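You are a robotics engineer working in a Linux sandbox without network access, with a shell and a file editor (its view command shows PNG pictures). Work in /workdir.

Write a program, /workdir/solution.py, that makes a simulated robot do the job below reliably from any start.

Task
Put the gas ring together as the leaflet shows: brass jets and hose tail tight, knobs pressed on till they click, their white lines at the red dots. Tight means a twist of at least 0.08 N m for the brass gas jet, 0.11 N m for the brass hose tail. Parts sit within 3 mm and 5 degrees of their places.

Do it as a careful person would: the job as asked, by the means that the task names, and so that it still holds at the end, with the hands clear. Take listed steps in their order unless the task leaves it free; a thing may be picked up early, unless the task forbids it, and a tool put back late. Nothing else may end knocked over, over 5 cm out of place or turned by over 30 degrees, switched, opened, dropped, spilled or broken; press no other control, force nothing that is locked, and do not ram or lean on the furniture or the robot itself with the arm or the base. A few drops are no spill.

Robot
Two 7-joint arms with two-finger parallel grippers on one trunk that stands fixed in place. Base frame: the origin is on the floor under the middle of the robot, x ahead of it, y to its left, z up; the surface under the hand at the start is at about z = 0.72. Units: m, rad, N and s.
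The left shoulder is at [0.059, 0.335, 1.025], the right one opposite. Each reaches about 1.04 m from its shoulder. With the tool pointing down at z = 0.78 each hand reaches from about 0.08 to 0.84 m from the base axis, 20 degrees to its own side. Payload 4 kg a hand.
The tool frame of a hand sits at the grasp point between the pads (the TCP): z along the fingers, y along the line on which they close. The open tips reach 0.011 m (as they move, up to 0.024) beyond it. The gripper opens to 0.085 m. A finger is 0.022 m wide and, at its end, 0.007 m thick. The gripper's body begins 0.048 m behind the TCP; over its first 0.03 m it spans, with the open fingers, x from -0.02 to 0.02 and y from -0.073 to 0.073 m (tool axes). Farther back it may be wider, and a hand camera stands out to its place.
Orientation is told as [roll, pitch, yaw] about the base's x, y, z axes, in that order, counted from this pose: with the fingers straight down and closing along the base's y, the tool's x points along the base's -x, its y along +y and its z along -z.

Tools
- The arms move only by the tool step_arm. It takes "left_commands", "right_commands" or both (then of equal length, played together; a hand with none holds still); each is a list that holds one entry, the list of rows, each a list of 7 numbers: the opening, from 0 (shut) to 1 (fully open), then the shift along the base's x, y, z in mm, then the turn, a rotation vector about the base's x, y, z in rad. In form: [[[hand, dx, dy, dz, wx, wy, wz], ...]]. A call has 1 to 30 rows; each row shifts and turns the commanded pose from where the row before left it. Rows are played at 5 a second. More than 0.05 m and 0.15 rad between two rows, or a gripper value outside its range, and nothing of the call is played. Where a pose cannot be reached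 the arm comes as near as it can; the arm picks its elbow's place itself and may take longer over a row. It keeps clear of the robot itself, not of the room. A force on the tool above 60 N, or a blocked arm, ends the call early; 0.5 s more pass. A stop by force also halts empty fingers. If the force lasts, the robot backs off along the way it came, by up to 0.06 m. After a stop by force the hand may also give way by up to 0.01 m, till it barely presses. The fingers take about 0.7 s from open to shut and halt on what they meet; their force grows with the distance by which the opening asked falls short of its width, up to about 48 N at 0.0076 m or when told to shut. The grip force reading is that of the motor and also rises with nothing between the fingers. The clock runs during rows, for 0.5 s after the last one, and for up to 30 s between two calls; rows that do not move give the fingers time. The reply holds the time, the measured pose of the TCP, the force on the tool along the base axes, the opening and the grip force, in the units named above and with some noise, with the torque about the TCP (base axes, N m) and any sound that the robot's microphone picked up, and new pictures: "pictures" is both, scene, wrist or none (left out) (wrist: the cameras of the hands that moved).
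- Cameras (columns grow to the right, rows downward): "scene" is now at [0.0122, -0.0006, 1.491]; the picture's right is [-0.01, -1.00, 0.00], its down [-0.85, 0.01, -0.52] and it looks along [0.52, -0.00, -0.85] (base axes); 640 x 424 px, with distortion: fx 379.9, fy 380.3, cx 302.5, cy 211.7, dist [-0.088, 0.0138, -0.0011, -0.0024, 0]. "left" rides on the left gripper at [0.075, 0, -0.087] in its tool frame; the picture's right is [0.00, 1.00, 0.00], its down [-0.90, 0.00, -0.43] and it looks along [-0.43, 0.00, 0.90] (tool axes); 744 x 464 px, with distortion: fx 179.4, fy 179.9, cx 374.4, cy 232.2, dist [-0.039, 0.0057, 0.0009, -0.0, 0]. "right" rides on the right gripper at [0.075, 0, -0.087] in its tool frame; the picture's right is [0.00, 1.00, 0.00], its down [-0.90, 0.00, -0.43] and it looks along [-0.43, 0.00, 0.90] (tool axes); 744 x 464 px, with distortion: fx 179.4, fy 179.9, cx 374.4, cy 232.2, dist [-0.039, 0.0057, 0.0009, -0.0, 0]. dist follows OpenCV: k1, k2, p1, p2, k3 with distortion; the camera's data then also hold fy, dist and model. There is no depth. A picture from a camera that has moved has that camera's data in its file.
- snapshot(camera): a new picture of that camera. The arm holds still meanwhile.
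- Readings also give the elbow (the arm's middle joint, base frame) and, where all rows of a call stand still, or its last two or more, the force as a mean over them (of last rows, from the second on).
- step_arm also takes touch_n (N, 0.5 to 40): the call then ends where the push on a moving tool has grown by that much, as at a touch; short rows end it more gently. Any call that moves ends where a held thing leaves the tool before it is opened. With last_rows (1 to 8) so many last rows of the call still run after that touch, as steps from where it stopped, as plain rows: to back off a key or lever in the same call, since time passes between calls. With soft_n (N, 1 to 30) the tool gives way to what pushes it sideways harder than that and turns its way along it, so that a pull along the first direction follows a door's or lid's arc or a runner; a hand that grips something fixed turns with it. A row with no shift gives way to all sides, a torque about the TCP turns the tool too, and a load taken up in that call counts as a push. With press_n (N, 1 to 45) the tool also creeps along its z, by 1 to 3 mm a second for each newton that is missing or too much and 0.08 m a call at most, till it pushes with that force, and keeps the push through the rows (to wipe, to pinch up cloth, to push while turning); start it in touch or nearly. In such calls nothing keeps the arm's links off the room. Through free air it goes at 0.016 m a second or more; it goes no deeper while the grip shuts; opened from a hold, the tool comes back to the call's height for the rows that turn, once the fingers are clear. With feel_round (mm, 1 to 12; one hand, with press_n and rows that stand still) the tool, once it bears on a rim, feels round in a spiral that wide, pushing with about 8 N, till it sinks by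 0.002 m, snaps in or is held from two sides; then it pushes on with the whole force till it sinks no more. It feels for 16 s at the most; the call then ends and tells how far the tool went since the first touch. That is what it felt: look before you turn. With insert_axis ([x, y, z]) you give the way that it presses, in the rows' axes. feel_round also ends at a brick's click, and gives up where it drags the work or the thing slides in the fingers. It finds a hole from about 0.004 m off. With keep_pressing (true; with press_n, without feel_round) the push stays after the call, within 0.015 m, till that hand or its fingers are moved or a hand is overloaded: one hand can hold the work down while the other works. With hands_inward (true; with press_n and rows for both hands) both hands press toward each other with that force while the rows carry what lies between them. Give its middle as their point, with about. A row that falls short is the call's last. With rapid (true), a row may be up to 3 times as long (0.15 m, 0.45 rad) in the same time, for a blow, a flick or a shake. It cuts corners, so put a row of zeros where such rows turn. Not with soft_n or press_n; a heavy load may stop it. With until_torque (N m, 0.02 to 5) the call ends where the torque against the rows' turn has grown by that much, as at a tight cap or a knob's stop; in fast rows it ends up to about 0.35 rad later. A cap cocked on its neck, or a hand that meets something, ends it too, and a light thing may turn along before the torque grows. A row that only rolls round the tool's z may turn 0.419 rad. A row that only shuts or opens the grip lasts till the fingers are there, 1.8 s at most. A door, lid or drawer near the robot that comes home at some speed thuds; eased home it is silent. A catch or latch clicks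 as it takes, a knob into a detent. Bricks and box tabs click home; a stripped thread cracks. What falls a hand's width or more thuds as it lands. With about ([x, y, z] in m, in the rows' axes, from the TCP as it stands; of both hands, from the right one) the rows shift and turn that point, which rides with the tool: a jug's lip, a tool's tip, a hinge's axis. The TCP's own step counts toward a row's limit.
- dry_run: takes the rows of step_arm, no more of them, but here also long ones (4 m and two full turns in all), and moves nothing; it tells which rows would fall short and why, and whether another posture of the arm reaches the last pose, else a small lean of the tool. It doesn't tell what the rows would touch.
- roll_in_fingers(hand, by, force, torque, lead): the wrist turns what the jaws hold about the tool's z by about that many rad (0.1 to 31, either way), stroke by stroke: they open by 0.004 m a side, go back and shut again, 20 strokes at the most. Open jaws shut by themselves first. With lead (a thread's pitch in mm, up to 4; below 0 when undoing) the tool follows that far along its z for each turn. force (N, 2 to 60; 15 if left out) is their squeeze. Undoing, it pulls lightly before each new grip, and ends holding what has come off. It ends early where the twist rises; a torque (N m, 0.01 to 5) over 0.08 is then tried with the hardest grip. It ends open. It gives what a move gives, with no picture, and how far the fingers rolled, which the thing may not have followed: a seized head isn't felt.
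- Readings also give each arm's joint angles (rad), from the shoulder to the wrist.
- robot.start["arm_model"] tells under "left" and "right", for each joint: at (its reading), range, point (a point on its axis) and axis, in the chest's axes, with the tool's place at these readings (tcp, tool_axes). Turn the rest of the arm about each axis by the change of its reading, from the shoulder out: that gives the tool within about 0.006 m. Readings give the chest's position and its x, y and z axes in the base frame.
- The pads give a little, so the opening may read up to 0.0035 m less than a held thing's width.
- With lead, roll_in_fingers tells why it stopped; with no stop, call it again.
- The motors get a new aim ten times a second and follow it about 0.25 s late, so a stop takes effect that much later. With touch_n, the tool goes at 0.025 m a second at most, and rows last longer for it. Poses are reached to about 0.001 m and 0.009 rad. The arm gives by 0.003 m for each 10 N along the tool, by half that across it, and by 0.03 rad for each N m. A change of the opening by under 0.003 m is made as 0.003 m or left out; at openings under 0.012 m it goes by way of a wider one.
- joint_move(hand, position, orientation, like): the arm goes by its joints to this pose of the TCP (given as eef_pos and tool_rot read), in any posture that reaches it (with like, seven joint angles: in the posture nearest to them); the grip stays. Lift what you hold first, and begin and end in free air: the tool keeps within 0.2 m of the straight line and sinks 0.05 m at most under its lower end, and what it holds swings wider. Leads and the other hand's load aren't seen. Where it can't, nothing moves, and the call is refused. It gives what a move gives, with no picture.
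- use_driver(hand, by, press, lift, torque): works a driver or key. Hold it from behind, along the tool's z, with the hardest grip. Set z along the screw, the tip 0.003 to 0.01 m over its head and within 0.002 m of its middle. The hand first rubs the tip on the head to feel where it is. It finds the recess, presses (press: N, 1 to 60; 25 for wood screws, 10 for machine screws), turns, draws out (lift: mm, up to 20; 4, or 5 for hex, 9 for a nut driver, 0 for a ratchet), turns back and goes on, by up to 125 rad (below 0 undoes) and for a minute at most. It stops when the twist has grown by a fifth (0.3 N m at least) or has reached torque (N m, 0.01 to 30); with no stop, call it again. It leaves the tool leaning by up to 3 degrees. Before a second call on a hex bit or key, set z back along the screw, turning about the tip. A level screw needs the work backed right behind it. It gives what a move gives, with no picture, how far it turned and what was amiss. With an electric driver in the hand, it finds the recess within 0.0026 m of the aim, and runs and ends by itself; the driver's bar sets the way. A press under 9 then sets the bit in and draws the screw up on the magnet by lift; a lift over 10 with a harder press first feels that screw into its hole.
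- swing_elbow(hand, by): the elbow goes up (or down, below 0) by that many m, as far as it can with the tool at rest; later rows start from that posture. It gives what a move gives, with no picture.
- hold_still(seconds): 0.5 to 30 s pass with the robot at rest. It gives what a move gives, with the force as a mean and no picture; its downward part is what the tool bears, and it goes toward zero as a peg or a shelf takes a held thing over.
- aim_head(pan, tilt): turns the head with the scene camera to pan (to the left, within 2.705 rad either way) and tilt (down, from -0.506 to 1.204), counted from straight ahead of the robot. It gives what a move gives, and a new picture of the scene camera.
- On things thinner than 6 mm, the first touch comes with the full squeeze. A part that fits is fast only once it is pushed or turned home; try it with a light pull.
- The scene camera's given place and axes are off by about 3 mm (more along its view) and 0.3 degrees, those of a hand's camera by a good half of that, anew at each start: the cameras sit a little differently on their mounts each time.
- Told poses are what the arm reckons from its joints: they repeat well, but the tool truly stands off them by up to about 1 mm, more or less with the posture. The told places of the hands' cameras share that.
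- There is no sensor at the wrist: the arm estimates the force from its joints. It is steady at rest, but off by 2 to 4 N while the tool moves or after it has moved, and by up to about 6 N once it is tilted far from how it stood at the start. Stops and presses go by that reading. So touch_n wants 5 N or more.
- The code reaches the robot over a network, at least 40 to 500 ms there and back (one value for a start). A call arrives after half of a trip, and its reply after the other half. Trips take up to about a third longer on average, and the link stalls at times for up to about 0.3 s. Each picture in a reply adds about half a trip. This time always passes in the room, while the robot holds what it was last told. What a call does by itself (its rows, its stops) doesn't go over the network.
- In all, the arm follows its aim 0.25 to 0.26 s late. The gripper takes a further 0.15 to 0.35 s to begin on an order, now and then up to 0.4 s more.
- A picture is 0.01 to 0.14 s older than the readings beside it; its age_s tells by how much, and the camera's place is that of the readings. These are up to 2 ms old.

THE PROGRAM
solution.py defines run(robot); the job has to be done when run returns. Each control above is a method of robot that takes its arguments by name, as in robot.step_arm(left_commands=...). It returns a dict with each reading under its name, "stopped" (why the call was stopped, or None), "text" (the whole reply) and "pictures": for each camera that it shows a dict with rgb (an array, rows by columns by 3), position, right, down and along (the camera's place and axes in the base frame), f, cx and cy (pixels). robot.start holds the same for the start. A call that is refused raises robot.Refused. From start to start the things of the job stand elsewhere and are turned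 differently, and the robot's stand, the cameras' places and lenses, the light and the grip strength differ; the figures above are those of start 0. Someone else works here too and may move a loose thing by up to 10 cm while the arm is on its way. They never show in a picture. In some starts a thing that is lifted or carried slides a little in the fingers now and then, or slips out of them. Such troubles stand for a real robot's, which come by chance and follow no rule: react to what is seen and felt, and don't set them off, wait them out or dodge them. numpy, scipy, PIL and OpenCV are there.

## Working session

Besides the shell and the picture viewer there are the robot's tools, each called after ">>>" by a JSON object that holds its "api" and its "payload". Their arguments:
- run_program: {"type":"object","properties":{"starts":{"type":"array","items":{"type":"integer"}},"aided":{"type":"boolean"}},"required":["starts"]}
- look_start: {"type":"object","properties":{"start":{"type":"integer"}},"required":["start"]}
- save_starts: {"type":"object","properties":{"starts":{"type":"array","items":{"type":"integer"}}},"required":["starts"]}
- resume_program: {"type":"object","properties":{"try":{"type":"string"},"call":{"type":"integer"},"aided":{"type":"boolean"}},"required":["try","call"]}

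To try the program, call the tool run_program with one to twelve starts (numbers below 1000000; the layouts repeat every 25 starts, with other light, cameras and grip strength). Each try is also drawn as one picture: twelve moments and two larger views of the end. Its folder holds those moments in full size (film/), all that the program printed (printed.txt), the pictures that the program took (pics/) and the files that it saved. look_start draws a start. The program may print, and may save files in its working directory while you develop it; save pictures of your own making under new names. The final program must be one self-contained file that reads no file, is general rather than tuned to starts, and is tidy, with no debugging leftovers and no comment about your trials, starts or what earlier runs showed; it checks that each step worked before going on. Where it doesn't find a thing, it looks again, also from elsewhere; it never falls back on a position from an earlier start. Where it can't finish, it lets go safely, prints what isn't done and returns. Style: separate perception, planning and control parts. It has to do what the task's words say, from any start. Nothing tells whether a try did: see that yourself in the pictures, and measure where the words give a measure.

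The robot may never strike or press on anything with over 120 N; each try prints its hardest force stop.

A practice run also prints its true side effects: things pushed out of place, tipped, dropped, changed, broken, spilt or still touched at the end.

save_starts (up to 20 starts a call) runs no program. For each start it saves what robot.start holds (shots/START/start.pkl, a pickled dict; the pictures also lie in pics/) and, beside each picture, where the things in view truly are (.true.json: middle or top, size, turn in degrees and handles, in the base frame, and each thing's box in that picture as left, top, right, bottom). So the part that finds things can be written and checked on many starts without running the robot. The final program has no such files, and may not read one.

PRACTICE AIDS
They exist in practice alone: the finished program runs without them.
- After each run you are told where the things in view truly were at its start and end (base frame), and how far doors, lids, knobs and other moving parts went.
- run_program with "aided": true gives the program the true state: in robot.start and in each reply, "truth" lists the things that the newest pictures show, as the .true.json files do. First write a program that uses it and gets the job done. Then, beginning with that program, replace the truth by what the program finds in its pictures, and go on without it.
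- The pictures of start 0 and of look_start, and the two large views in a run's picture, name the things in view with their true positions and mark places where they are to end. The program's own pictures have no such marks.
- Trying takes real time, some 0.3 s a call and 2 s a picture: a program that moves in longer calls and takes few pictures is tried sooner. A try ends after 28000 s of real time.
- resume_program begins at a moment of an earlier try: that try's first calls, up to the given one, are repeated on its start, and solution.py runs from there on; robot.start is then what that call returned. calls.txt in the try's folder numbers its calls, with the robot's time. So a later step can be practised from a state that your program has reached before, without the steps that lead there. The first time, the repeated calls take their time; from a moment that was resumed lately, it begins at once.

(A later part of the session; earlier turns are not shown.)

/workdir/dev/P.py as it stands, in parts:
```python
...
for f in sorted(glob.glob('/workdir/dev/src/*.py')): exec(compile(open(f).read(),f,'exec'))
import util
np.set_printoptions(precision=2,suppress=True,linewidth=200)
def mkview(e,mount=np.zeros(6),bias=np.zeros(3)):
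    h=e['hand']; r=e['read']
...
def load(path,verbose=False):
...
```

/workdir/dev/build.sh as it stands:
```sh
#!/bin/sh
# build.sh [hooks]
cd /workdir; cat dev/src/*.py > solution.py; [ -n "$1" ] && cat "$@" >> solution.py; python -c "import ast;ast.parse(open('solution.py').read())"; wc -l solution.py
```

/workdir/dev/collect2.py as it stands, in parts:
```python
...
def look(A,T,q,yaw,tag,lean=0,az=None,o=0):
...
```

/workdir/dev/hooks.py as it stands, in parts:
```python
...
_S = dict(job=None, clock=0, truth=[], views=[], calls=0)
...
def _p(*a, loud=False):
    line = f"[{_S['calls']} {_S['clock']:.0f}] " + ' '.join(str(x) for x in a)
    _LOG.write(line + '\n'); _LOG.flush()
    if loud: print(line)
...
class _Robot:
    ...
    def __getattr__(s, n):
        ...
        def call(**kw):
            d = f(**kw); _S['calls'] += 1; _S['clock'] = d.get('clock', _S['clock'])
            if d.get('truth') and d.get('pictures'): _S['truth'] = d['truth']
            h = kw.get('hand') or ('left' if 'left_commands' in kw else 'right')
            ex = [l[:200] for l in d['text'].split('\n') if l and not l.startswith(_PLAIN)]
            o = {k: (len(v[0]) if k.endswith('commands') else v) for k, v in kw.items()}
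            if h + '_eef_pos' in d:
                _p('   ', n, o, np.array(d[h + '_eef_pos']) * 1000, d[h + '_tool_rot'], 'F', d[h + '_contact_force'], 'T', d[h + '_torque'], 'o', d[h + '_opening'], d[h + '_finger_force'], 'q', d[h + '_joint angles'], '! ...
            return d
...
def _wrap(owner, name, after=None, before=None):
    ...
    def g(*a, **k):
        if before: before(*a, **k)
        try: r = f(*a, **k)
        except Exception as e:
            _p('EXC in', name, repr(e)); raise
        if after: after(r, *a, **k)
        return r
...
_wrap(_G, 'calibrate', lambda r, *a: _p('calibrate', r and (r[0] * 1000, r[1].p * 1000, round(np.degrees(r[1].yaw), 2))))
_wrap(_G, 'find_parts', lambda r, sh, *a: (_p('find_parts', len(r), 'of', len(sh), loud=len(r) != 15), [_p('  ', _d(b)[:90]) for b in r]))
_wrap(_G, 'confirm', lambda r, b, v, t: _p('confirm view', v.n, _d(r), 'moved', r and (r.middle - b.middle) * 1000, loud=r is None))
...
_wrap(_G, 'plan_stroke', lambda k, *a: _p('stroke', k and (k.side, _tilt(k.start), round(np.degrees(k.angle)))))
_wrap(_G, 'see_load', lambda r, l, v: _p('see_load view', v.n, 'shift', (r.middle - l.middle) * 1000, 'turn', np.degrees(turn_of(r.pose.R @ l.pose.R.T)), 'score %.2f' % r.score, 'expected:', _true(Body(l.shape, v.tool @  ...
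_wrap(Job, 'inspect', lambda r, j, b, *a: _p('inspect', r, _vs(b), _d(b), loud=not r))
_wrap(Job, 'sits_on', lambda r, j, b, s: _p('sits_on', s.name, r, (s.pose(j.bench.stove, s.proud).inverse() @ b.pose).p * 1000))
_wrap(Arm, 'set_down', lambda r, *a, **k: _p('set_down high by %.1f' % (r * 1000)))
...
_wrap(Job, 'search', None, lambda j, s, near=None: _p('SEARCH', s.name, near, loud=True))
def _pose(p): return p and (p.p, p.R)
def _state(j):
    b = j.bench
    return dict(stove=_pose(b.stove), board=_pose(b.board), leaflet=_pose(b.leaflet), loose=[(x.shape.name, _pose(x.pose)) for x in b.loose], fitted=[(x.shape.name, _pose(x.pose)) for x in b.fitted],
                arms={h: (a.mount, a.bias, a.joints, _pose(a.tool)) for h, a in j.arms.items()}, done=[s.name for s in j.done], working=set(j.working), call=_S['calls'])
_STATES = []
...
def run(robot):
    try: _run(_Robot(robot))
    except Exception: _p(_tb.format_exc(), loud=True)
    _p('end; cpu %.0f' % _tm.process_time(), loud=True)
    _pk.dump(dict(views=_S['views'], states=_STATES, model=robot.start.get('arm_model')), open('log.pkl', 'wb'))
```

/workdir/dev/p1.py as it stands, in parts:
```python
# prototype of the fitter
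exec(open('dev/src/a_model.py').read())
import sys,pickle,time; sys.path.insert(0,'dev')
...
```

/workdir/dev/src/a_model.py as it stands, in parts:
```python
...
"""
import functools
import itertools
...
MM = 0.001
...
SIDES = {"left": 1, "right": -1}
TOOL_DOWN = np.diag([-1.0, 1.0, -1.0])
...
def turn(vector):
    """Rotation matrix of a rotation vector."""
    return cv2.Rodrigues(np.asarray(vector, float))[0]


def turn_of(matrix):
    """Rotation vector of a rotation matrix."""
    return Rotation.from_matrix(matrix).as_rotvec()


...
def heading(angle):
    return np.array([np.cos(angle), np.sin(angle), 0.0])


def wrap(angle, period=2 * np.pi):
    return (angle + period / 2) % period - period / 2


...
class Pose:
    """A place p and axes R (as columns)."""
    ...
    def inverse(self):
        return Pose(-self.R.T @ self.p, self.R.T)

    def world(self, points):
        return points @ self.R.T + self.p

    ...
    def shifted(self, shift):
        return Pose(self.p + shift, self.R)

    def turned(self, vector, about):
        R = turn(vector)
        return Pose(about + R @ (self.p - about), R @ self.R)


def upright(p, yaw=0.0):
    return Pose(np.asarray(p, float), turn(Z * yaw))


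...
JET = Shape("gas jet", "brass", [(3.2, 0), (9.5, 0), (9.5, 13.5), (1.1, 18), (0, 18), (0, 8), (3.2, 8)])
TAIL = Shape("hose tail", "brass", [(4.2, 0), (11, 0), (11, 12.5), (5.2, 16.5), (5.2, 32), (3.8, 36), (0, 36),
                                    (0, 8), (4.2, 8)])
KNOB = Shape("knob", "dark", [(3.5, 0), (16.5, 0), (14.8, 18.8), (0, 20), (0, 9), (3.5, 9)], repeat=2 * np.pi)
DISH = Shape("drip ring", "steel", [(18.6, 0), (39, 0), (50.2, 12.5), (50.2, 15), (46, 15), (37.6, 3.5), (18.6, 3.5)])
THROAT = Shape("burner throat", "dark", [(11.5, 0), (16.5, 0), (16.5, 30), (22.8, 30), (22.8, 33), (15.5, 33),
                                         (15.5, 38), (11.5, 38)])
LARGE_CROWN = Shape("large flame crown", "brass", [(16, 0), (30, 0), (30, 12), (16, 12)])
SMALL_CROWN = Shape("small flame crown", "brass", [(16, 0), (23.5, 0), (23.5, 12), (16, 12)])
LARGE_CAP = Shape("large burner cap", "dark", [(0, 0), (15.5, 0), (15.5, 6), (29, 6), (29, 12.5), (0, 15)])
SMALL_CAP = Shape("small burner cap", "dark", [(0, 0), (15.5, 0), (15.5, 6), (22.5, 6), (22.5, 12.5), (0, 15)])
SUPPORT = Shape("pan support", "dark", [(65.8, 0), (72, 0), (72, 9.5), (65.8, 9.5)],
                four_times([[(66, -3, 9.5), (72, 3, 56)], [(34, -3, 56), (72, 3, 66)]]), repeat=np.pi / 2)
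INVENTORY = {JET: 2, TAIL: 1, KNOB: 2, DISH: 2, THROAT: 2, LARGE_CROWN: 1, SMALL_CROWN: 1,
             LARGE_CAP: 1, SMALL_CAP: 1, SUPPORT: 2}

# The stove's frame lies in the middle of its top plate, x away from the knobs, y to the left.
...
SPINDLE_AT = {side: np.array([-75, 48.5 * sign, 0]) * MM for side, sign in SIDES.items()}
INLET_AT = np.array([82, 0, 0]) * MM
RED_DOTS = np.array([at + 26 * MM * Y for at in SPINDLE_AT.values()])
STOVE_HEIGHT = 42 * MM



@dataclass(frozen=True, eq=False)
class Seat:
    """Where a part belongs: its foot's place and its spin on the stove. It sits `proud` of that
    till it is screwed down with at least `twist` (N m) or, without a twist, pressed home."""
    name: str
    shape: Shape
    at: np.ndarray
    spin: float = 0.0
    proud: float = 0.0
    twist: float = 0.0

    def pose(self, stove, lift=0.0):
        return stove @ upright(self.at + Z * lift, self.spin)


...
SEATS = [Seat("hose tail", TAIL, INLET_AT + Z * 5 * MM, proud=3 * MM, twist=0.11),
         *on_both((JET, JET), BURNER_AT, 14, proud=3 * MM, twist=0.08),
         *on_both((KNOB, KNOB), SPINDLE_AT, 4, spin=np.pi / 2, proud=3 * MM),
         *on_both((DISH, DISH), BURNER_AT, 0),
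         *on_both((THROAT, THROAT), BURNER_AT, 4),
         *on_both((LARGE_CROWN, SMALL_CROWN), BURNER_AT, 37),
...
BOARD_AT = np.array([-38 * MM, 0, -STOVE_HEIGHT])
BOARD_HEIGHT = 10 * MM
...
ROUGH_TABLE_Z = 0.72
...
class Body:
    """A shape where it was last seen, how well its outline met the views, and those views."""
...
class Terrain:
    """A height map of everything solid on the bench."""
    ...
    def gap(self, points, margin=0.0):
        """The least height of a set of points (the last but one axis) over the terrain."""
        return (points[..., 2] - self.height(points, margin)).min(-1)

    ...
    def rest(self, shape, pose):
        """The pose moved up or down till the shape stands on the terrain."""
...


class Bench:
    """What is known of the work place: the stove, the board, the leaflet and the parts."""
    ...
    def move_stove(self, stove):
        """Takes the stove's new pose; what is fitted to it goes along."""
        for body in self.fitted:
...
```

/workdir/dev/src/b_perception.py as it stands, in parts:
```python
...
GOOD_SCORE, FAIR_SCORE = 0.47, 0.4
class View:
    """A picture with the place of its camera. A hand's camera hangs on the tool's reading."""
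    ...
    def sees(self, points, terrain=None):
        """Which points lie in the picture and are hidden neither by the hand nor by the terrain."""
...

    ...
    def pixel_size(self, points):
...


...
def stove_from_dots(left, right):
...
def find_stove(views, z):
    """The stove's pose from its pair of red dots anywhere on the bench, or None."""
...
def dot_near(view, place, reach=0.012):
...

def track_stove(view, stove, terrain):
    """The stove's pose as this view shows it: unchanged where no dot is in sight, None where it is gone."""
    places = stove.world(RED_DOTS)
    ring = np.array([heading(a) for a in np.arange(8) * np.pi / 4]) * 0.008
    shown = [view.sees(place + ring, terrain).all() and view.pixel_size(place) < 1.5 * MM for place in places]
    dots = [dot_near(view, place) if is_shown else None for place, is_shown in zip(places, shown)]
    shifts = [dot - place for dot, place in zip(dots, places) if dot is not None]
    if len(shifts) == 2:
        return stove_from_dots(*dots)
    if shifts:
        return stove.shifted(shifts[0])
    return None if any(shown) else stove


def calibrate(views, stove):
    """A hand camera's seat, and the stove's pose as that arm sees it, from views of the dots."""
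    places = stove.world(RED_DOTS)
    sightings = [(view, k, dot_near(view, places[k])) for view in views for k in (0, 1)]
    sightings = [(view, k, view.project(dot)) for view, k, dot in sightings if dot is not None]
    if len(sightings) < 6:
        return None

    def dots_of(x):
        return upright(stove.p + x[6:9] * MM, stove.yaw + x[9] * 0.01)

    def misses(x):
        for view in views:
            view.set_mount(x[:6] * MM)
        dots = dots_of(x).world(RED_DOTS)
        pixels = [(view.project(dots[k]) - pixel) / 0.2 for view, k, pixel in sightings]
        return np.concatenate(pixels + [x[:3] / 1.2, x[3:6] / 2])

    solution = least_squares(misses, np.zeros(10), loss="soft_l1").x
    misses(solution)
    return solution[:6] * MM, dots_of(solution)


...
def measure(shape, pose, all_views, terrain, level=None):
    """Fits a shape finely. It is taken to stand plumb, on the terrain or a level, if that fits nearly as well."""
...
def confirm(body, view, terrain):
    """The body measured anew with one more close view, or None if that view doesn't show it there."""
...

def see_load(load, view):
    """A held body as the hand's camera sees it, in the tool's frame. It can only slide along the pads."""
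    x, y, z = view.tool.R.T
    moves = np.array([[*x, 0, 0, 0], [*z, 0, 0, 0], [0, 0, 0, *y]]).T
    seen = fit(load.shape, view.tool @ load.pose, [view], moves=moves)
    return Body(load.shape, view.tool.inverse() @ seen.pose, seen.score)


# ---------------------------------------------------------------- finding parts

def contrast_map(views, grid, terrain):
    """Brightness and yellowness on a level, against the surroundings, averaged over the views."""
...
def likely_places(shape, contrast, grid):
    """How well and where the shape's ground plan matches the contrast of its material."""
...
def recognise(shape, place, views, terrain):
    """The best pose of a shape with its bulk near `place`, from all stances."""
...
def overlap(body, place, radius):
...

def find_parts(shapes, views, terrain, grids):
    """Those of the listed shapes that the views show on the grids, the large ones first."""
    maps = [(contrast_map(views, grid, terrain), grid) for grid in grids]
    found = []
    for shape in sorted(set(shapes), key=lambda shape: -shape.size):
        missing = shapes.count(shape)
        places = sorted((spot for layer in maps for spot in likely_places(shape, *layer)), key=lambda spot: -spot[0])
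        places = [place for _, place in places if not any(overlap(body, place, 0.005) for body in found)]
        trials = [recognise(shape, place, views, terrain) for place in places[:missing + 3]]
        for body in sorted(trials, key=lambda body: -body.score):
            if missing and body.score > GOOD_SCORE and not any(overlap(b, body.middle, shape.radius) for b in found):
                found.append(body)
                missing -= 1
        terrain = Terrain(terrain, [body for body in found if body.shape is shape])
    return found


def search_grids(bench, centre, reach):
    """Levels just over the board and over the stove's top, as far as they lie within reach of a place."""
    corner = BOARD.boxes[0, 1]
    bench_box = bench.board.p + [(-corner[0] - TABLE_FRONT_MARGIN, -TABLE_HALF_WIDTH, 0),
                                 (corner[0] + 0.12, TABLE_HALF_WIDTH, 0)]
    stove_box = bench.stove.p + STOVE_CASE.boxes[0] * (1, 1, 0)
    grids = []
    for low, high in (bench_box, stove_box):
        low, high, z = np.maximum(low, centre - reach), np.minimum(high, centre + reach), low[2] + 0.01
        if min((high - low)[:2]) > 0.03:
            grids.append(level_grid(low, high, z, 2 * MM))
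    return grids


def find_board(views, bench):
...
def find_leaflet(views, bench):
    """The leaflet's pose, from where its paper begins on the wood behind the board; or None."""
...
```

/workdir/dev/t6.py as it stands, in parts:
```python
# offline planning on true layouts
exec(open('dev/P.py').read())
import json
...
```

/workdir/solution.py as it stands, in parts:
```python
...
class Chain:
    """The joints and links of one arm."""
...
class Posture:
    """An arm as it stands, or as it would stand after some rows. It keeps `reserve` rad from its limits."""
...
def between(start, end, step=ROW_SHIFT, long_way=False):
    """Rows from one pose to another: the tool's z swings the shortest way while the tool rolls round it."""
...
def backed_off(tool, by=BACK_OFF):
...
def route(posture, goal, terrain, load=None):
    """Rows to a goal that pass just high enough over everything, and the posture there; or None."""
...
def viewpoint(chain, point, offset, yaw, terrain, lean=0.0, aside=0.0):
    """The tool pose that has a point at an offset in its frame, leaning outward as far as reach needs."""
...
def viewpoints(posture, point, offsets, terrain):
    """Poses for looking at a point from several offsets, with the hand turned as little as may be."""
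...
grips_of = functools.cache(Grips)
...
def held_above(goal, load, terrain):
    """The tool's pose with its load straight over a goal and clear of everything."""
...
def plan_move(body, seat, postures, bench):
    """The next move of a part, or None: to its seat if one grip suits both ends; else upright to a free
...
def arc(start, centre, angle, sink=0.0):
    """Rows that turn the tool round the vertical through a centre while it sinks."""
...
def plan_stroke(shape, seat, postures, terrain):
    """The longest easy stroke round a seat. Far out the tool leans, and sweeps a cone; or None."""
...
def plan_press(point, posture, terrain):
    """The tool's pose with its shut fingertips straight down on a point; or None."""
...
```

View /workdir/dev/v/a.png

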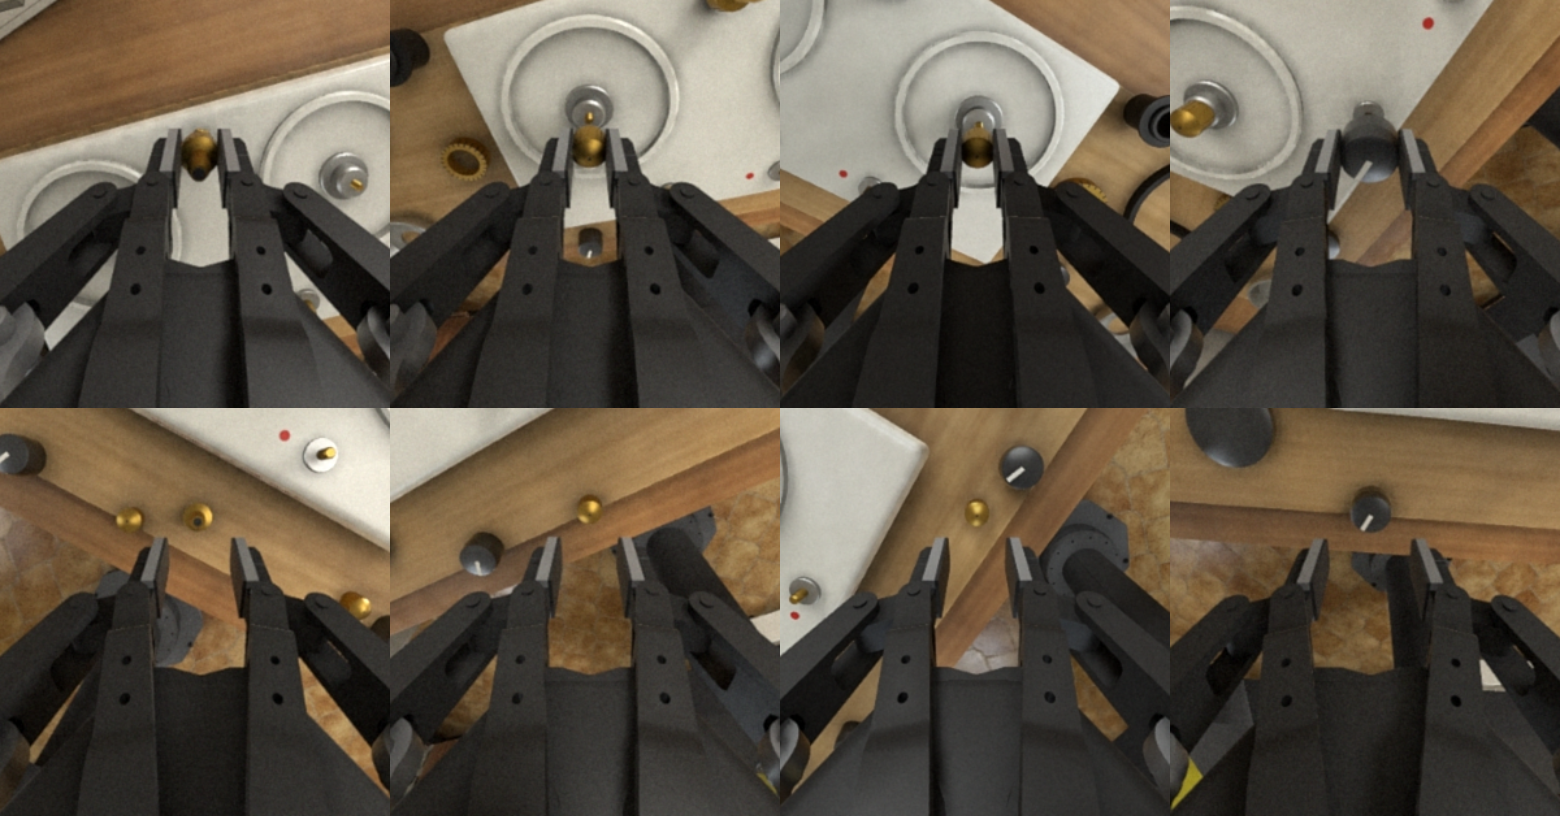

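```bash
cd /workdir
python - <<'E'
import re
p='dev/src/a_model.py'; s=open(p).read()
s=s.replace("INLET_AT = np.array([82, 0, 0]) * MM","INLET_AT = np.array([80, 0, 0]) * MM")
s=s.replace('''STOVE_HEIGHT = 42 * MM



''','''STOVE_HEIGHT = 42 * MM


''')
s=s.replace('''    """Where a part belongs: its foot's place and its spin on the stove. It sits `proud` of that
    till it is screwed down with at least `twist` (N m) or, without a twist, pressed home."""
''','''    """Where a part belongs: its foot's place and its spin on the stove. A threaded part sits `proud`
    of that till it is screwed down with at least `twist` (N m); one that `clicks` is pressed home."""
''')
s=s.replace("    twist: float = 0.0\n","    twist: float = 0.0\n    clicks: bool = False\n")
s=s.replace("spin=np.pi / 2, proud=3 * MM)","spin=np.pi / 2, clicks=True)")
s=s.replace('''INVENTORY = {JET: 2, TAIL: 1, KNOB: 2, DISH: 2, THROAT: 2, LARGE_CROWN: 1, SMALL_CROWN: 1,
             LARGE_CAP: 1, SMALL_CAP: 1, SUPPORT: 2}
''','')
open(p,'w').write(s)

p='dev/P.py'; s=open(p).read()
s=s.replace("import util\n","import util\nINVENTORY={x.shape:sum(y.shape is x.shape for y in SEATS) for x in SEATS}\n")
open(p,'w').write(s)

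p='dev/src/b_perception.py'; s=open(p).read()
a=s.index("def track_stove"); b=s.index("def calibrate")
s=s[:a]+'''def dots_in(views, stove, terrain):
    """Where the two red dots are in the views that ought to show them well; None for one that isn't there."""
    ring = np.array([heading(angle) for angle in np.arange(8) * np.pi / 4]) * 0.008
    return [[dot_near(view, place) for view in views
             if view.sees(place + ring, terrain).all() and view.pixel_size(place) < 1.3 * MM]
            for place in stove.world(RED_DOTS)]


def stove_has_moved(views, stove, terrain):
    """Whether all the sightings of a red dot say that it has left its place."""
    return any(dots and all(dot is None or np.linalg.norm(dot - place) > 2 * MM for dot in dots)
               for dots, place in zip(dots_in(views, stove, terrain), stove.world(RED_DOTS)))


def measure_stove(views, stove):
    """The stove's pose from close views of its dots, or None."""
    sightings = [[dot for dot in dots if dot is not None] for dots in dots_in(views, stove, None)]
    return stove_from_dots(*(np.mean(dots, 0) for dots in sightings)) if all(sightings) else None


'''+s[b:]
a=s.index("def see_load"); b=s.index("# ---------------------------------------------------------------- finding parts")
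s=s[:a]+s[b:]
a=s.index("def find_parts"); b=s.index("def search_grids")
s=s[:a]+'''def find_parts(shapes, views, bench, grids):
    """Those of the listed shapes that the views show on the grids, beside the known parts; the large ones first."""
    terrain, found = bench.terrain(), []
    maps = [(contrast_map(views, grid, terrain), grid) for grid in grids]
    for shape in sorted(set(shapes), key=lambda shape: -shape.size):
        missing = shapes.count(shape)
        known = bench.loose + [body for body in bench.fitted if body.shape is shape]
        places = sorted((spot for layer in maps for spot in likely_places(shape, *layer)), key=lambda spot: -spot[0])
        places = [place for _, place in places if not any(overlap(body, place, 0.005) for body in known + found)]
        trials = [recognise(shape, place, views, terrain) for place in places[:missing + 3]]
        for body in sorted(trials, key=lambda body: -body.score):
            if missing and body.score > FAIR_SCORE and not any(overlap(b, body.middle, shape.radius) for b in known + found):
                found.append(body)
                missing -= 1
        terrain = Terrain(terrain, [body for body in found if body.shape is shape])
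    return found


'''+s[b:]
open(p,'w').write(s)
E
cat > dev/src/d_control.py <<'E'


# ======================================================================================
# Control
# ======================================================================================

FULL_OPENING = 0.085
MAX_ROWS = 30
PLANNING_RESERVE, MOVING_RESERVE = 0.2, 0.06
SEAT_TOLERANCE = 2 * MM
MAX_TURNS = 5
PRESSING_FORCES = (25, 35, 45, 45)


class Hindered(Exception):
    """A move didn't go as planned."""


class Arm:
    """One arm. Every move starts from the tool's measured pose, so errors don't add up."""

    def __init__(self, robot, side):
        self.robot, self.side, start = robot, side, robot.start
        self.chain = Chain(start["arm_model"][side], Pose(np.array(start["chest position"]), np.array(start["chest axes"]).T))
        self.mount, self.bias = np.zeros(6), np.zeros(3)
        self.wall_y, self.load, self.sounds = np.inf, None, ""
        self.read(start)
        self.asked = self.opening

    def read(self, reply):
        self.reply = reply
        place, angles, self.joints, self.force, self.torque, self.opening, self.squeeze = (
            np.array(reply[f"{self.side}_{name}"]) for name in
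            ("eef_pos", "tool_rot", "joint angles", "contact_force", "torque", "opening", "finger_force"))
        self.tool = Pose(place - self.bias, Rotation.from_euler("xyz", angles).as_matrix() @ TOOL_DOWN)
        self.sounds += "".join(line for line in reply["text"].splitlines() if line.startswith("heard"))

    def call(self, control, **arguments):
        try:
            self.read(control(**arguments))
        except self.robot.Refused as refusal:
            raise Hindered(f"the robot refused a move ({refusal})") from refusal

    def posture(self, reserve=PLANNING_RESERVE):
        return Posture(self.chain, self.joints, self.tool, self.wall_y, reserve)

    def view(self):
        return View(self.reply["pictures"][self.side], self.tool, float(self.opening), self.mount)

    # ------------------------------------------------------------ moving

    def play(self, poses, still=0, look=False, **options):
        """Plays a row for each pose, then some still ones. Returns why it was stopped, or None."""
        hand = float(np.clip(self.asked / FULL_OPENING, 0, 1))
        poses = poses and between(self.tool, poses[0]) + poses[1:]
        rows = [[hand, *((b.p - a.p) / MM).tolist(), *turn_of(b.R @ a.R.T).tolist()]
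                for a, b in zip([self.tool] + poses, poses)] + [[hand] + [0.0] * 6] * still
        for first in range(0, len(rows), MAX_ROWS):
            if look and first + MAX_ROWS >= len(rows):
                options["pictures"] = "wrist"
            self.call(self.robot.step_arm, **{f"{self.side}_commands": [rows[first:first + MAX_ROWS]]}, **options)
            if self.reply["stopped"]:
                break
        return self.reply["stopped"]

    def move(self, poses, look=False):
        """Plays rows through free air."""
        stopped = self.play(poses, still=2 * look, look=look)
        if stopped or np.linalg.norm(self.tool.p - poses[-1].p) > 0.015:
            raise Hindered(stopped or "the arm fell short")

    def travel(self, goal, terrain, opening=None, look=False):
        """Goes to a pose over everything that stands on the bench; returns the view from there if asked."""
        way = route(self.posture(MOVING_RESERVE), goal, terrain, self.load)
        if not way:
            self.raise_elbow()
            way = route(self.posture(MOVING_RESERVE), goal, terrain, self.load)
        if not way:
            raise Hindered("the arm has no way there")
        self.asked = self.asked if opening is None else opening
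        self.move(way[0], look)
        return self.view() if look else None

    def raise_elbow(self):
        with contextlib.suppress(Hindered):
            self.call(self.robot.swing_elbow, hand=self.side, by=0.2)

    def feel_toward(self, goal, step, force):
        """Goes straight toward a pose till it touches something. Returns how much of the way is left."""
        for _ in range(3):
            before = self.force
            stopped = self.play(between(self.tool, goal, step), touch_n=force)
            if not stopped or np.linalg.norm(self.force - before) > 0.6 * force or self.load and not self.holds(self.load.shape):
                break
        return np.linalg.norm(goal.p - self.tool.p)

    def reach(self, tool):
        """Slides the open fingers in along their length; the short second leg takes out the first one's error."""
        if self.feel_toward(backed_off(tool, 0.01), 0.01, 9) > 0.004 or self.feel_toward(tool, 0.004, 8) > 0.002:
            raise Hindered("the fingers met something on their way in")

    # ------------------------------------------------------------ gripping

    def grip(self, opening):
        self.asked = opening
        self.play([], still=1)

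    def holds(self, shape):
        return self.squeeze > 12 and -0.004 < self.opening - grips_of(shape).width < 0.004

    def take(self, body, hold):
        """Grips a body with the tool at `hold` in the body's frame."""
        tool = body.pose @ hold
        self.reach(tool)
        self.grip(0)
        if not self.holds(body.shape):
            raise Hindered("the fingers didn't close on the part")
        miss = tool.inverse() @ self.tool
        along_pads = Pose(miss.p * (1, 0, 1), turn(turn_of(miss.R) * Y))
        self.load = Body(body.shape, (hold @ along_pads).inverse())

    def deliver(self, goal, terrain, into_seat=False):
        """Carries the load to a goal and lowers it till it bears. Tells whether it may be let go there.

        A part that lands too high on its seat is felt round till it sinks in."""
        tool = goal @ self.load.pose.inverse()
        first_contact = max(-terrain.gap(goal.world(self.load.shape.sparse), 0.003), 0)
        self.travel(held_above(goal, self.load, terrain), terrain)
        self.feel_toward(tool.shifted(Z * (first_contact + 0.004)), 0.01, 8)
        self.feel_toward(tool.shifted(-Z * 0.004), 0.002, 5)
        if into_seat and self.holds(self.load.shape) and self.tool.p[2] - tool.p[2] > SEAT_TOLERANCE:
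            self.play([], still=2, press_n=8, feel_round=3, insert_axis=[0, 0, -1])
        return abs(self.tool.p[2] - tool.p[2]) < (SEAT_TOLERANCE if into_seat else 0.02)

    def let_go(self, opening):
        self.grip(opening)
        self.load = None
        self.play(between(self.tool, backed_off(self.tool)))

    def get_free(self):
        """After a hindrance: sets down what is held just where it is, and draws back."""
        if self.load and self.holds(self.load.shape):
            self.feel_toward(self.tool.shifted(-Z * 0.15), 0.005, 6)
        self.let_go(self.opening + 0.008 if self.squeeze > 12 else self.asked)

    # ------------------------------------------------------------ fastening

    def twist_round(self, centre):
        return (self.torque + np.cross(self.tool.p - centre, self.force))[2]

    def screw(self, shape, stroke, centre, twist):
        """Turns a threaded part till it resists two strokes in a row with this twist. Tells whether it did.

        The torque reading drifts as the arm moves, so the twist is taken as its fall when the fingers open."""
        self.reach(stroke.start)
        twists = [0.0]
        for _ in range(int(MAX_TURNS * 2 * np.pi / stroke.angle)):
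            self.grip(0)
            if not self.holds(shape):
                return False
            self.play(arc(self.tool, centre, -stroke.angle, sink=0.002), still=3)
            wound_up = self.twist_round(centre)
            self.grip(grips_of(shape).release)
            twists.append(wound_up - self.twist_round(centre))
            if min(twists[-2:]) > twist:
                return True
            self.move(arc(stroke.start.turned(-Z * stroke.angle, centre), centre, stroke.angle))
        return False

    def press(self, top):
        """Pushes down on a part's top with the shut fingertips, harder and harder. Tells whether it clicked."""
        self.feel_toward(top.shifted(Z * 0.004), 0.01, 9)
        self.feel_toward(top.shifted(-Z * 0.004), 0.002, 5)
        self.sounds = ""
        for force in PRESSING_FORCES:
            self.play([], still=8, press_n=force)
            if "snap" in self.sounds or "click" in self.sounds:
                return True
        return False
E
cat > dev/src/e_job.py <<'E'


# ======================================================================================
# Job
# ======================================================================================

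MAX_STEPS = 14
TWIST_MARGIN = 1.25
# Where a point is to lie in the tool's frame for a wide view, for calibration, and for a close pair of views.
WIDE_VIEW = np.array([0.03, 0, 0.14])
DOT_VIEW = np.array([0.03, 0, 0.075])
CLOSE_VIEWS = np.array([(0.045, -0.07, 0.05), (0.045, 0.07, 0.05)])
SWEEP_YAWS = np.radians([25, 160, 95])


class Unfinished(Exception):
    """The job can't go on."""


class Job:
    def __init__(self, robot):
        self.arms = {side: Arm(robot, side) for side in SIDES}
        self.working = set(SIDES)
        self.bench = None
        self.to_do = list(SEATS)

    # ------------------------------------------------------------ sharing the bench between the arms

    def terrain(self):
        """The bench's height map; till the parts are found, a level that nothing rises above."""
        known = self.bench and self.bench.loose + self.bench.fitted
        return self.bench.terrain() if known else Terrain(ROUGH_TABLE_Z + 0.08)

    def park(self, side):
        sign, middle = SIDES[side], self.bench.board.p[1] if self.bench else 0
        pose = Pose(np.array([0.4, sign * 0.34 + middle / 2, 0.98]), turn(Z * sign * np.radians(100)) @ TOOL_DOWN)
        self.arms[side].travel(pose, self.terrain())
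        self.working.discard(side)

    def use(self, side):
        """The arm of that side, with the other one out of its way."""
        for other in self.working - {side}:
            self.park(other)
        self.working.add(side)
        return self.arms[side]

    def postures(self):
        return {side: arm.posture() for side, arm in self.arms.items()}

    def side_for(self, point):
        """The arm that is at work if it has the point in easy reach, else the nearer one."""
        return min(SIDES, key=lambda side: np.linalg.norm(self.arms[side].chain.shoulder - point) - 0.1 * (side in self.working))

    def clear_hands(self):
        """Frees the hands that are at work and takes them away from the bench."""
        for side in list(self.working):
            with contextlib.suppress(Hindered):
                self.arms[side].get_free()
                self.park(side)

    # ------------------------------------------------------------ looking for the stove

    def look_from(self, arm, poses, opening):
        views, terrain = [], self.terrain()
        for pose in poses:
            if route(arm.posture(MOVING_RESERVE), pose, terrain):
                views.append(arm.travel(pose, terrain, opening, look=True))
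        return views

    def look_at(self, point, offsets, side=None):
        arm = self.use(side or self.side_for(point))
        return self.look_from(arm, viewpoints(arm.posture(), point, offsets, self.terrain()), None)

    def locate_stove(self, views, z):
        """The stove's rough pose, from these views or else from over the bench."""
        stove = find_stove(views, z)
        for x, y in itertools.product((0.6, 0.5, 0.7), (0.08, -0.08, 0.22, -0.22)):
            stove = stove or find_stove(self.look_at(np.array([x, y, z]), [WIDE_VIEW], "left" if y > 0 else "right"), z)
        if not stove:
            raise Unfinished("the stove isn't in sight")
        return stove

    def calibrate_arm(self, side):
        """Views the red dots from all round. Returns those views and the stove's pose as this arm sees it."""
        arm, sign = self.use(side), SIDES[side]
        tour = np.radians([(20, 28, 50), (20, 0, 0), (110, 0, 0), (200, 0, 0), (280, 0, 0), (190, 22, -20)])
        for _ in range(3):
            stove = self.bench.stove
            poses = [viewpoint(arm.chain, stove.world(RED_DOTS.mean(0)), DOT_VIEW, sign * yaw, self.terrain(), lean, sign * aside)
                     for yaw, lean, aside in tour]
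            views = self.look_from(arm, poses, FULL_OPENING)
            result = calibrate(views, stove)
            if result:
                arm.mount, stove = result
                return views, stove
            self.bench.stove = self.locate_stove(views[-1:], stove.p[2])
        raise Unfinished("the stove's red dots can't be made out")

    def follow_stove(self):
        """Measures the stove anew after it has been shifted."""
        bench = self.bench
        views = self.look_at(bench.stove.world(RED_DOTS.mean(0)), [WIDE_VIEW])
        rough = self.locate_stove(views, bench.stove.p[2])
        views = self.look_at(rough.world(RED_DOTS.mean(0)), CLOSE_VIEWS)
        bench.move_stove(measure_stove(views, rough) or rough)

    # ------------------------------------------------------------ looking for the parts

    def sweep(self, yaw):
        """Wide views over the whole bench, each half by its own arm."""
        views = []
        for side, sign in SIDES.items():
            arm, poses = self.use(side), []
            for row, (x, lean) in enumerate(((0.165, 25), (0.035, 10), (-0.125, 0))):
                for y in (0.07, 0.23, 0.39)[::-1 if row % 2 else 1]:
                    point = self.bench.board.p + (x, sign * y, 0)
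                    poses.append(viewpoint(arm.chain, point, WIDE_VIEW, sign * yaw, self.terrain(), np.radians(lean)))
            views += self.look_from(arm, poses, 0)
        return views

    def survey(self):
        """Calibrates both cameras, then finds the stove, the board, the leaflet and the parts."""
        left, right = self.arms.values()
        stove = self.locate_stove([left.view(), right.view()], ROUGH_TABLE_Z + BOARD_HEIGHT + STOVE_HEIGHT)
        bench = self.bench = Bench(stove)
        left.wall_y = right.wall_y = bench.wall_y
        left.raise_elbow()
        self.park("left")
        stove = self.calibrate_arm("right")[1]
        views, bench.stove = self.calibrate_arm("left")
        bench.board = bench.stove @ upright(BOARD_AT)
        if np.linalg.norm(stove.p - bench.stove.p) < 0.004:
            right.bias = stove.p - bench.stove.p
            right.read(right.reply)
        views += self.sweep(SWEEP_YAWS[0])
        bench.board = find_board(views, bench)
        bench.leaflet = find_leaflet(views, bench)
        self.take_stock(views)

    def discover(self, shapes, views, centre, reach):
        """Notes the parts that the views show near a place; a doubtful one only after a close look."""
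        bench = self.bench
        found = find_parts(shapes, views, bench, search_grids(bench, centre, reach))
        bench.loose += found
        for body in found:
            if body.score < GOOD_SCORE and not self.inspect(body):
                bench.loose.remove(body)
        return [body for body in found if body in bench.loose]

    def take_stock(self, views):
        """Finds all the parts that are still to be fitted, looking from other sides too if some are missing."""
        for yaw in [None, *SWEEP_YAWS[1:]]:
            views = views if yaw is None else views[-18:] + self.sweep(yaw)
            self.bench.loose = []
            if len(self.discover([seat.shape for seat in self.to_do], views, self.bench.board.p, 1)) == len(self.to_do):
                break

    def inspect(self, body, level=None):
        """Measures a body from two close views, and sees whether the stove has stayed. Tells whether the body is there."""
        bench, views = self.bench, self.look_at(body.middle, CLOSE_VIEWS)
        if stove_has_moved(views, bench.stove, bench.terrain()):
            self.follow_stove()
        terrain = bench.terrain(without=body)
        seen = measure(body.shape, body.pose, views, terrain, level)
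        if seen.score < GOOD_SCORE or level is None and seen.pose.tilt > 0.01:
            other = recognise(body.shape, body.pose.world(body.shape.bulk), views + body.views, terrain)
            seen = max(seen, measure(body.shape, other.pose, views, terrain), key=lambda body: body.score)
        if seen.score > GOOD_SCORE:
            body.pose, body.score, body.views = seen.pose, seen.score, views
        return seen.score > GOOD_SCORE

    def search(self, body):
        """Looks for a part that has gone from its place: round about there first, then everywhere."""
        self.bench.loose.remove(body)
        centre = np.array([np.clip(body.middle[0], 0.52, 0.8), body.middle[1], self.bench.board.p[2]])
        views = [view for x, y in ((-1, -1), (-1, 1), (1, 1), (1, -1))
                 for view in self.look_at(centre + (0.06 * x, 0.07 * y, 0), [WIDE_VIEW], self.side_for(centre))]
        found = self.discover([body.shape], views, body.middle, 0.13 + body.shape.size)
        if not found:
            self.take_stock(self.sweep(SWEEP_YAWS[0]))
        return found[0] if found else None

    def part_for(self, seat):
        """Of the loose parts of the seat's kind, the one that lies farthest to the seat's side."""
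        parts = [body for body in self.bench.loose if body.shape is seat.shape]
        if not parts:
            raise Unfinished(f"the {seat.name} can't be found")
        return max(parts, key=lambda body: body.pose.p[1] * np.sign(seat.at[1]))

    def sits_on(self, body, seat, lift):
        miss = seat.pose(self.bench.stove, lift).inverse() @ body.pose
        spin = wrap(miss.yaw, body.shape.repeat) if body.shape.repeat else 0
        return np.linalg.norm(miss.p) < 2.5 * MM and max(miss.tilt, abs(spin)) < np.radians(4)

    # ------------------------------------------------------------ handling

    def carry(self, body, seat):
        """Makes a part's next move toward its seat. Tells whether it went in; if it won't, it is put back."""
        move = plan_move(body, seat.pose(self.bench.stove, seat.proud), self.postures(), self.bench)
        if not move:
            raise Hindered(f"no arm can take the {seat.name} as it lies")
        arm, grips, terrain = self.use(move.side), grips_of(body.shape), self.bench.terrain(without=body)
        view = arm.travel(backed_off(body.pose @ move.hold), self.terrain(), grips.opening, look=True)
        seen = confirm(body, view, terrain)
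        if not seen:
            return False
        body.pose, body.views = seen.pose, []
        arm.take(body, move.hold)
        for goal, into_seat in ((move.goal, move.to_seat), (seen.pose, False)):
            with contextlib.suppress(Hindered):
                if arm.holds(body.shape) and arm.deliver(goal, terrain, into_seat) and arm.holds(body.shape):
                    body.pose = arm.tool @ arm.load.pose
                    arm.let_go(grips.release)
                    return into_seat
        body.pose = terrain.rest(body.shape, arm.tool @ arm.load.pose)
        arm.get_free()
        return False

    def tighten(self, body, seat):
        pose, terrain = seat.pose(self.bench.stove), self.bench.terrain(without=body)
        stroke = plan_stroke(body.shape, pose, self.postures(), terrain)
        if not stroke:
            raise Hindered(f"no arm can turn the {seat.name}")
        arm, grips = self.use(stroke.side), grips_of(body.shape)
        arm.travel(backed_off(stroke.start), self.terrain(), grips.opening)
        tight = arm.screw(body.shape, stroke, pose.p, TWIST_MARGIN * seat.twist)
        arm.let_go(grips.release)
        return tight

    def press_home(self, body, seat):
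        top = body.pose.world(Z * body.shape.height)
        arm = self.use(self.side_for(top))
        tool = plan_press(top, arm.posture(), self.terrain())
        if not tool:
            raise Hindered(f"the arm can't get over the {seat.name}")
        arm.travel(backed_off(tool, 0.03), self.terrain(), 0)
        clicked = arm.press(tool)
        arm.let_go(0)
        return clicked

    def fit_part(self, seat):
        """Brings a part to its seat, by way of other places if need be, and fastens it; it is looked at after each step."""
        body, trouble = self.part_for(seat), "it doesn't stay in its place"
        fasten = self.tighten if seat.twist else self.press_home if seat.clicks else None
        seen = body.pose.tilt < 0.01
        landed = fast = False
        for _ in range(MAX_STEPS):
            try:
                lift = 0 if fast else seat.proud
                level = seat.pose(self.bench.stove, lift).p[2] if landed else None
                if not seen and not self.inspect(body, level):
                    body, fast = self.search(body) or self.part_for(seat), False
                seen = False
                if not self.sits_on(body, seat, lift):
                    landed, fast = self.carry(body, seat), False
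                elif fast or not fasten:
                    self.bench.loose.remove(body)
                    self.bench.fitted.append(body)
                    return
                else:
                    landed, fast = True, fasten(body, seat)
            except Hindered as hindrance:
                trouble, seen, landed = hindrance, False, False
                self.clear_hands()
        raise Unfinished(f"the {seat.name} can't be fitted: {trouble}")

    def work(self):
        self.survey()
        while self.to_do:
            self.fit_part(self.to_do[0])
            self.to_do.pop(0)


def run(robot):
    job = Job(robot)
    try:
        job.work()
        print("The gas ring is put together.")
    except (Unfinished, Hindered) as reason:
        print(f"Stopped, because {reason}. Not fitted:", ", ".join(seat.name for seat in job.to_do))
    finally:
        job.clear_hands()
E
sed -i 's/^import functools$/import contextlib\nimport functools/' dev/src/a_model.py
python - <<'E'
p='/workdir/dev/hooks.py'; s=open(p).read()
a=s.index("_wrap(_G, 'see_load'"); b=s.index("_wrap(Job, 'inspect'")
s=s[:a]+s[b:]
a=s.index("_wrap(Job, 'sits_on'"); b=s.index("def _pose")
s=s[:a]+'''_wrap(Job, 'sits_on', lambda r, j, b, s, l: _p('sits_on', s.name, r, (s.pose(j.bench.stove, l).inverse() @ b.pose).p * 1000))
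_wrap(Arm, 'deliver', lambda r, a, g, *k: _p('deliver', r, 'off', ((a.tool @ a.load.pose).p - g.p) * 1000, loud=not r))
_TW = []
_wrap(Arm, 'twist_round', lambda r, *a: _TW.append(r))
def _screwed(r, *a):
    _p('screw', r, np.round(100 * (np.array(_TW[::2]) - _TW[1::2])).astype(int), loud=not r); _TW.clear()
_wrap(Arm, 'screw', _screwed)
_wrap(Arm, 'press', lambda r, *a: _p('press', r, loud=not r))
_wrap(Arm, 'take'); _wrap(Arm, 'reach'); _wrap(Arm, 'travel'); _wrap(Job, 'carry')
_wrap(_G, 'stove_has_moved', lambda r, v, s, t: _p('dots', r, [[d if d is None else ((d - p) * 1000)[:2] for d in ds] for ds, p in zip(dots_in(v, s, t), s.world(RED_DOTS))], loud=r))
_wrap(Bench, 'move_stove', lambda r, b, s: _p('STOVE now', s.p * 1000, np.degrees(s.yaw)))
_wrap(Job, 'search', None, lambda j, b: _p('SEARCH', b.shape.name, b.middle * 1000, loud=True))
_wrap(Job, 'take_stock', None, lambda j, v: _p('take_stock'))
'''+s[b:]
s=s.replace("done=[s.name for s in j.done]","to_do=[s.name for s in j.to_do]")
s=s.replace("_p('EXC in', name, repr(e)); raise","_p('EXC in', name, repr(e), loud=name in ('take', 'travel')); raise")
s=s.replace("lambda r, sh, *a: (_p('find_parts', len(r), 'of', len(sh), loud=len(r) != 15)","lambda r, sh, *a: (_p('find_parts', len(r), 'of', len(sh), loud=len(r) != len(sh))")
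s=s.replace("_p('end; cpu %.0f' % _tm.process_time(), loud=True)","_p('end; cpu %.0f' % _tm.process_time(), 'rss', __import__('resource').getrusage(0).ru_maxrss // 1000, loud=True)")
s=s.replace("            if h + '_eef_pos' in d:","            if 'heard' in d['text'] and not _S.get('keys'): _S['keys'] = 1; _p('KEYS', {k: d[k] for k in d if 'heard' in k or 'sound' in k})\n            if h + '_eef_pos' in d:")
open(p,'w').write(s)
E
dev/build.sh dev/hooks.py && python -m pyflakes solution.py 2>/dev/null | head
```

```text
1721 solution.py
```

```bash
cd /workdir && python - <<'E'
p='dev/src/e_job.py'; s=open(p).read()
s=s.replace('''    def sits_on(self, body, seat, lift):
        miss = seat.pose(self.bench.stove, lift).inverse() @ body.pose
        spin = wrap(miss.yaw, body.shape.repeat) if body.shape.repeat else 0
        return np.linalg.norm(miss.p) < 2.5 * MM and max(miss.tilt, abs(spin)) < np.radians(4)
''','''    def sits_on(self, body, seat, lift):
        """Whether a part is in its seat, or straight over it by no more than `lift`."""
        miss = seat.pose(self.bench.stove).inverse() @ body.pose
        spin = wrap(miss.yaw, body.shape.repeat) if body.shape.repeat else 0
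        distance = np.linalg.norm(miss.p - Z * np.clip(miss.p[2], 0, lift))
        return distance < 2.5 * MM and max(miss.tilt, abs(spin)) < np.radians(4)
''')
s=s.replace("landed, fast = True, fasten(body, seat)","landed = fast = fasten(body, seat)")
open(p,'w').write(s)
p='dev/src/d_control.py'; s=open(p).read()
s=s.replace('''        self.sounds = ""
        for force''','''        for force''')
s=s.replace('''        self.load = Body(body.shape, (hold @ along_pads).inverse())
''','''        self.load, self.sounds = Body(body.shape, (hold @ along_pads).inverse()), ""
''')
open(p,'w').write(s)
E
dev/build.sh dev/hooks.py
```

```text
1722 solution.py
```

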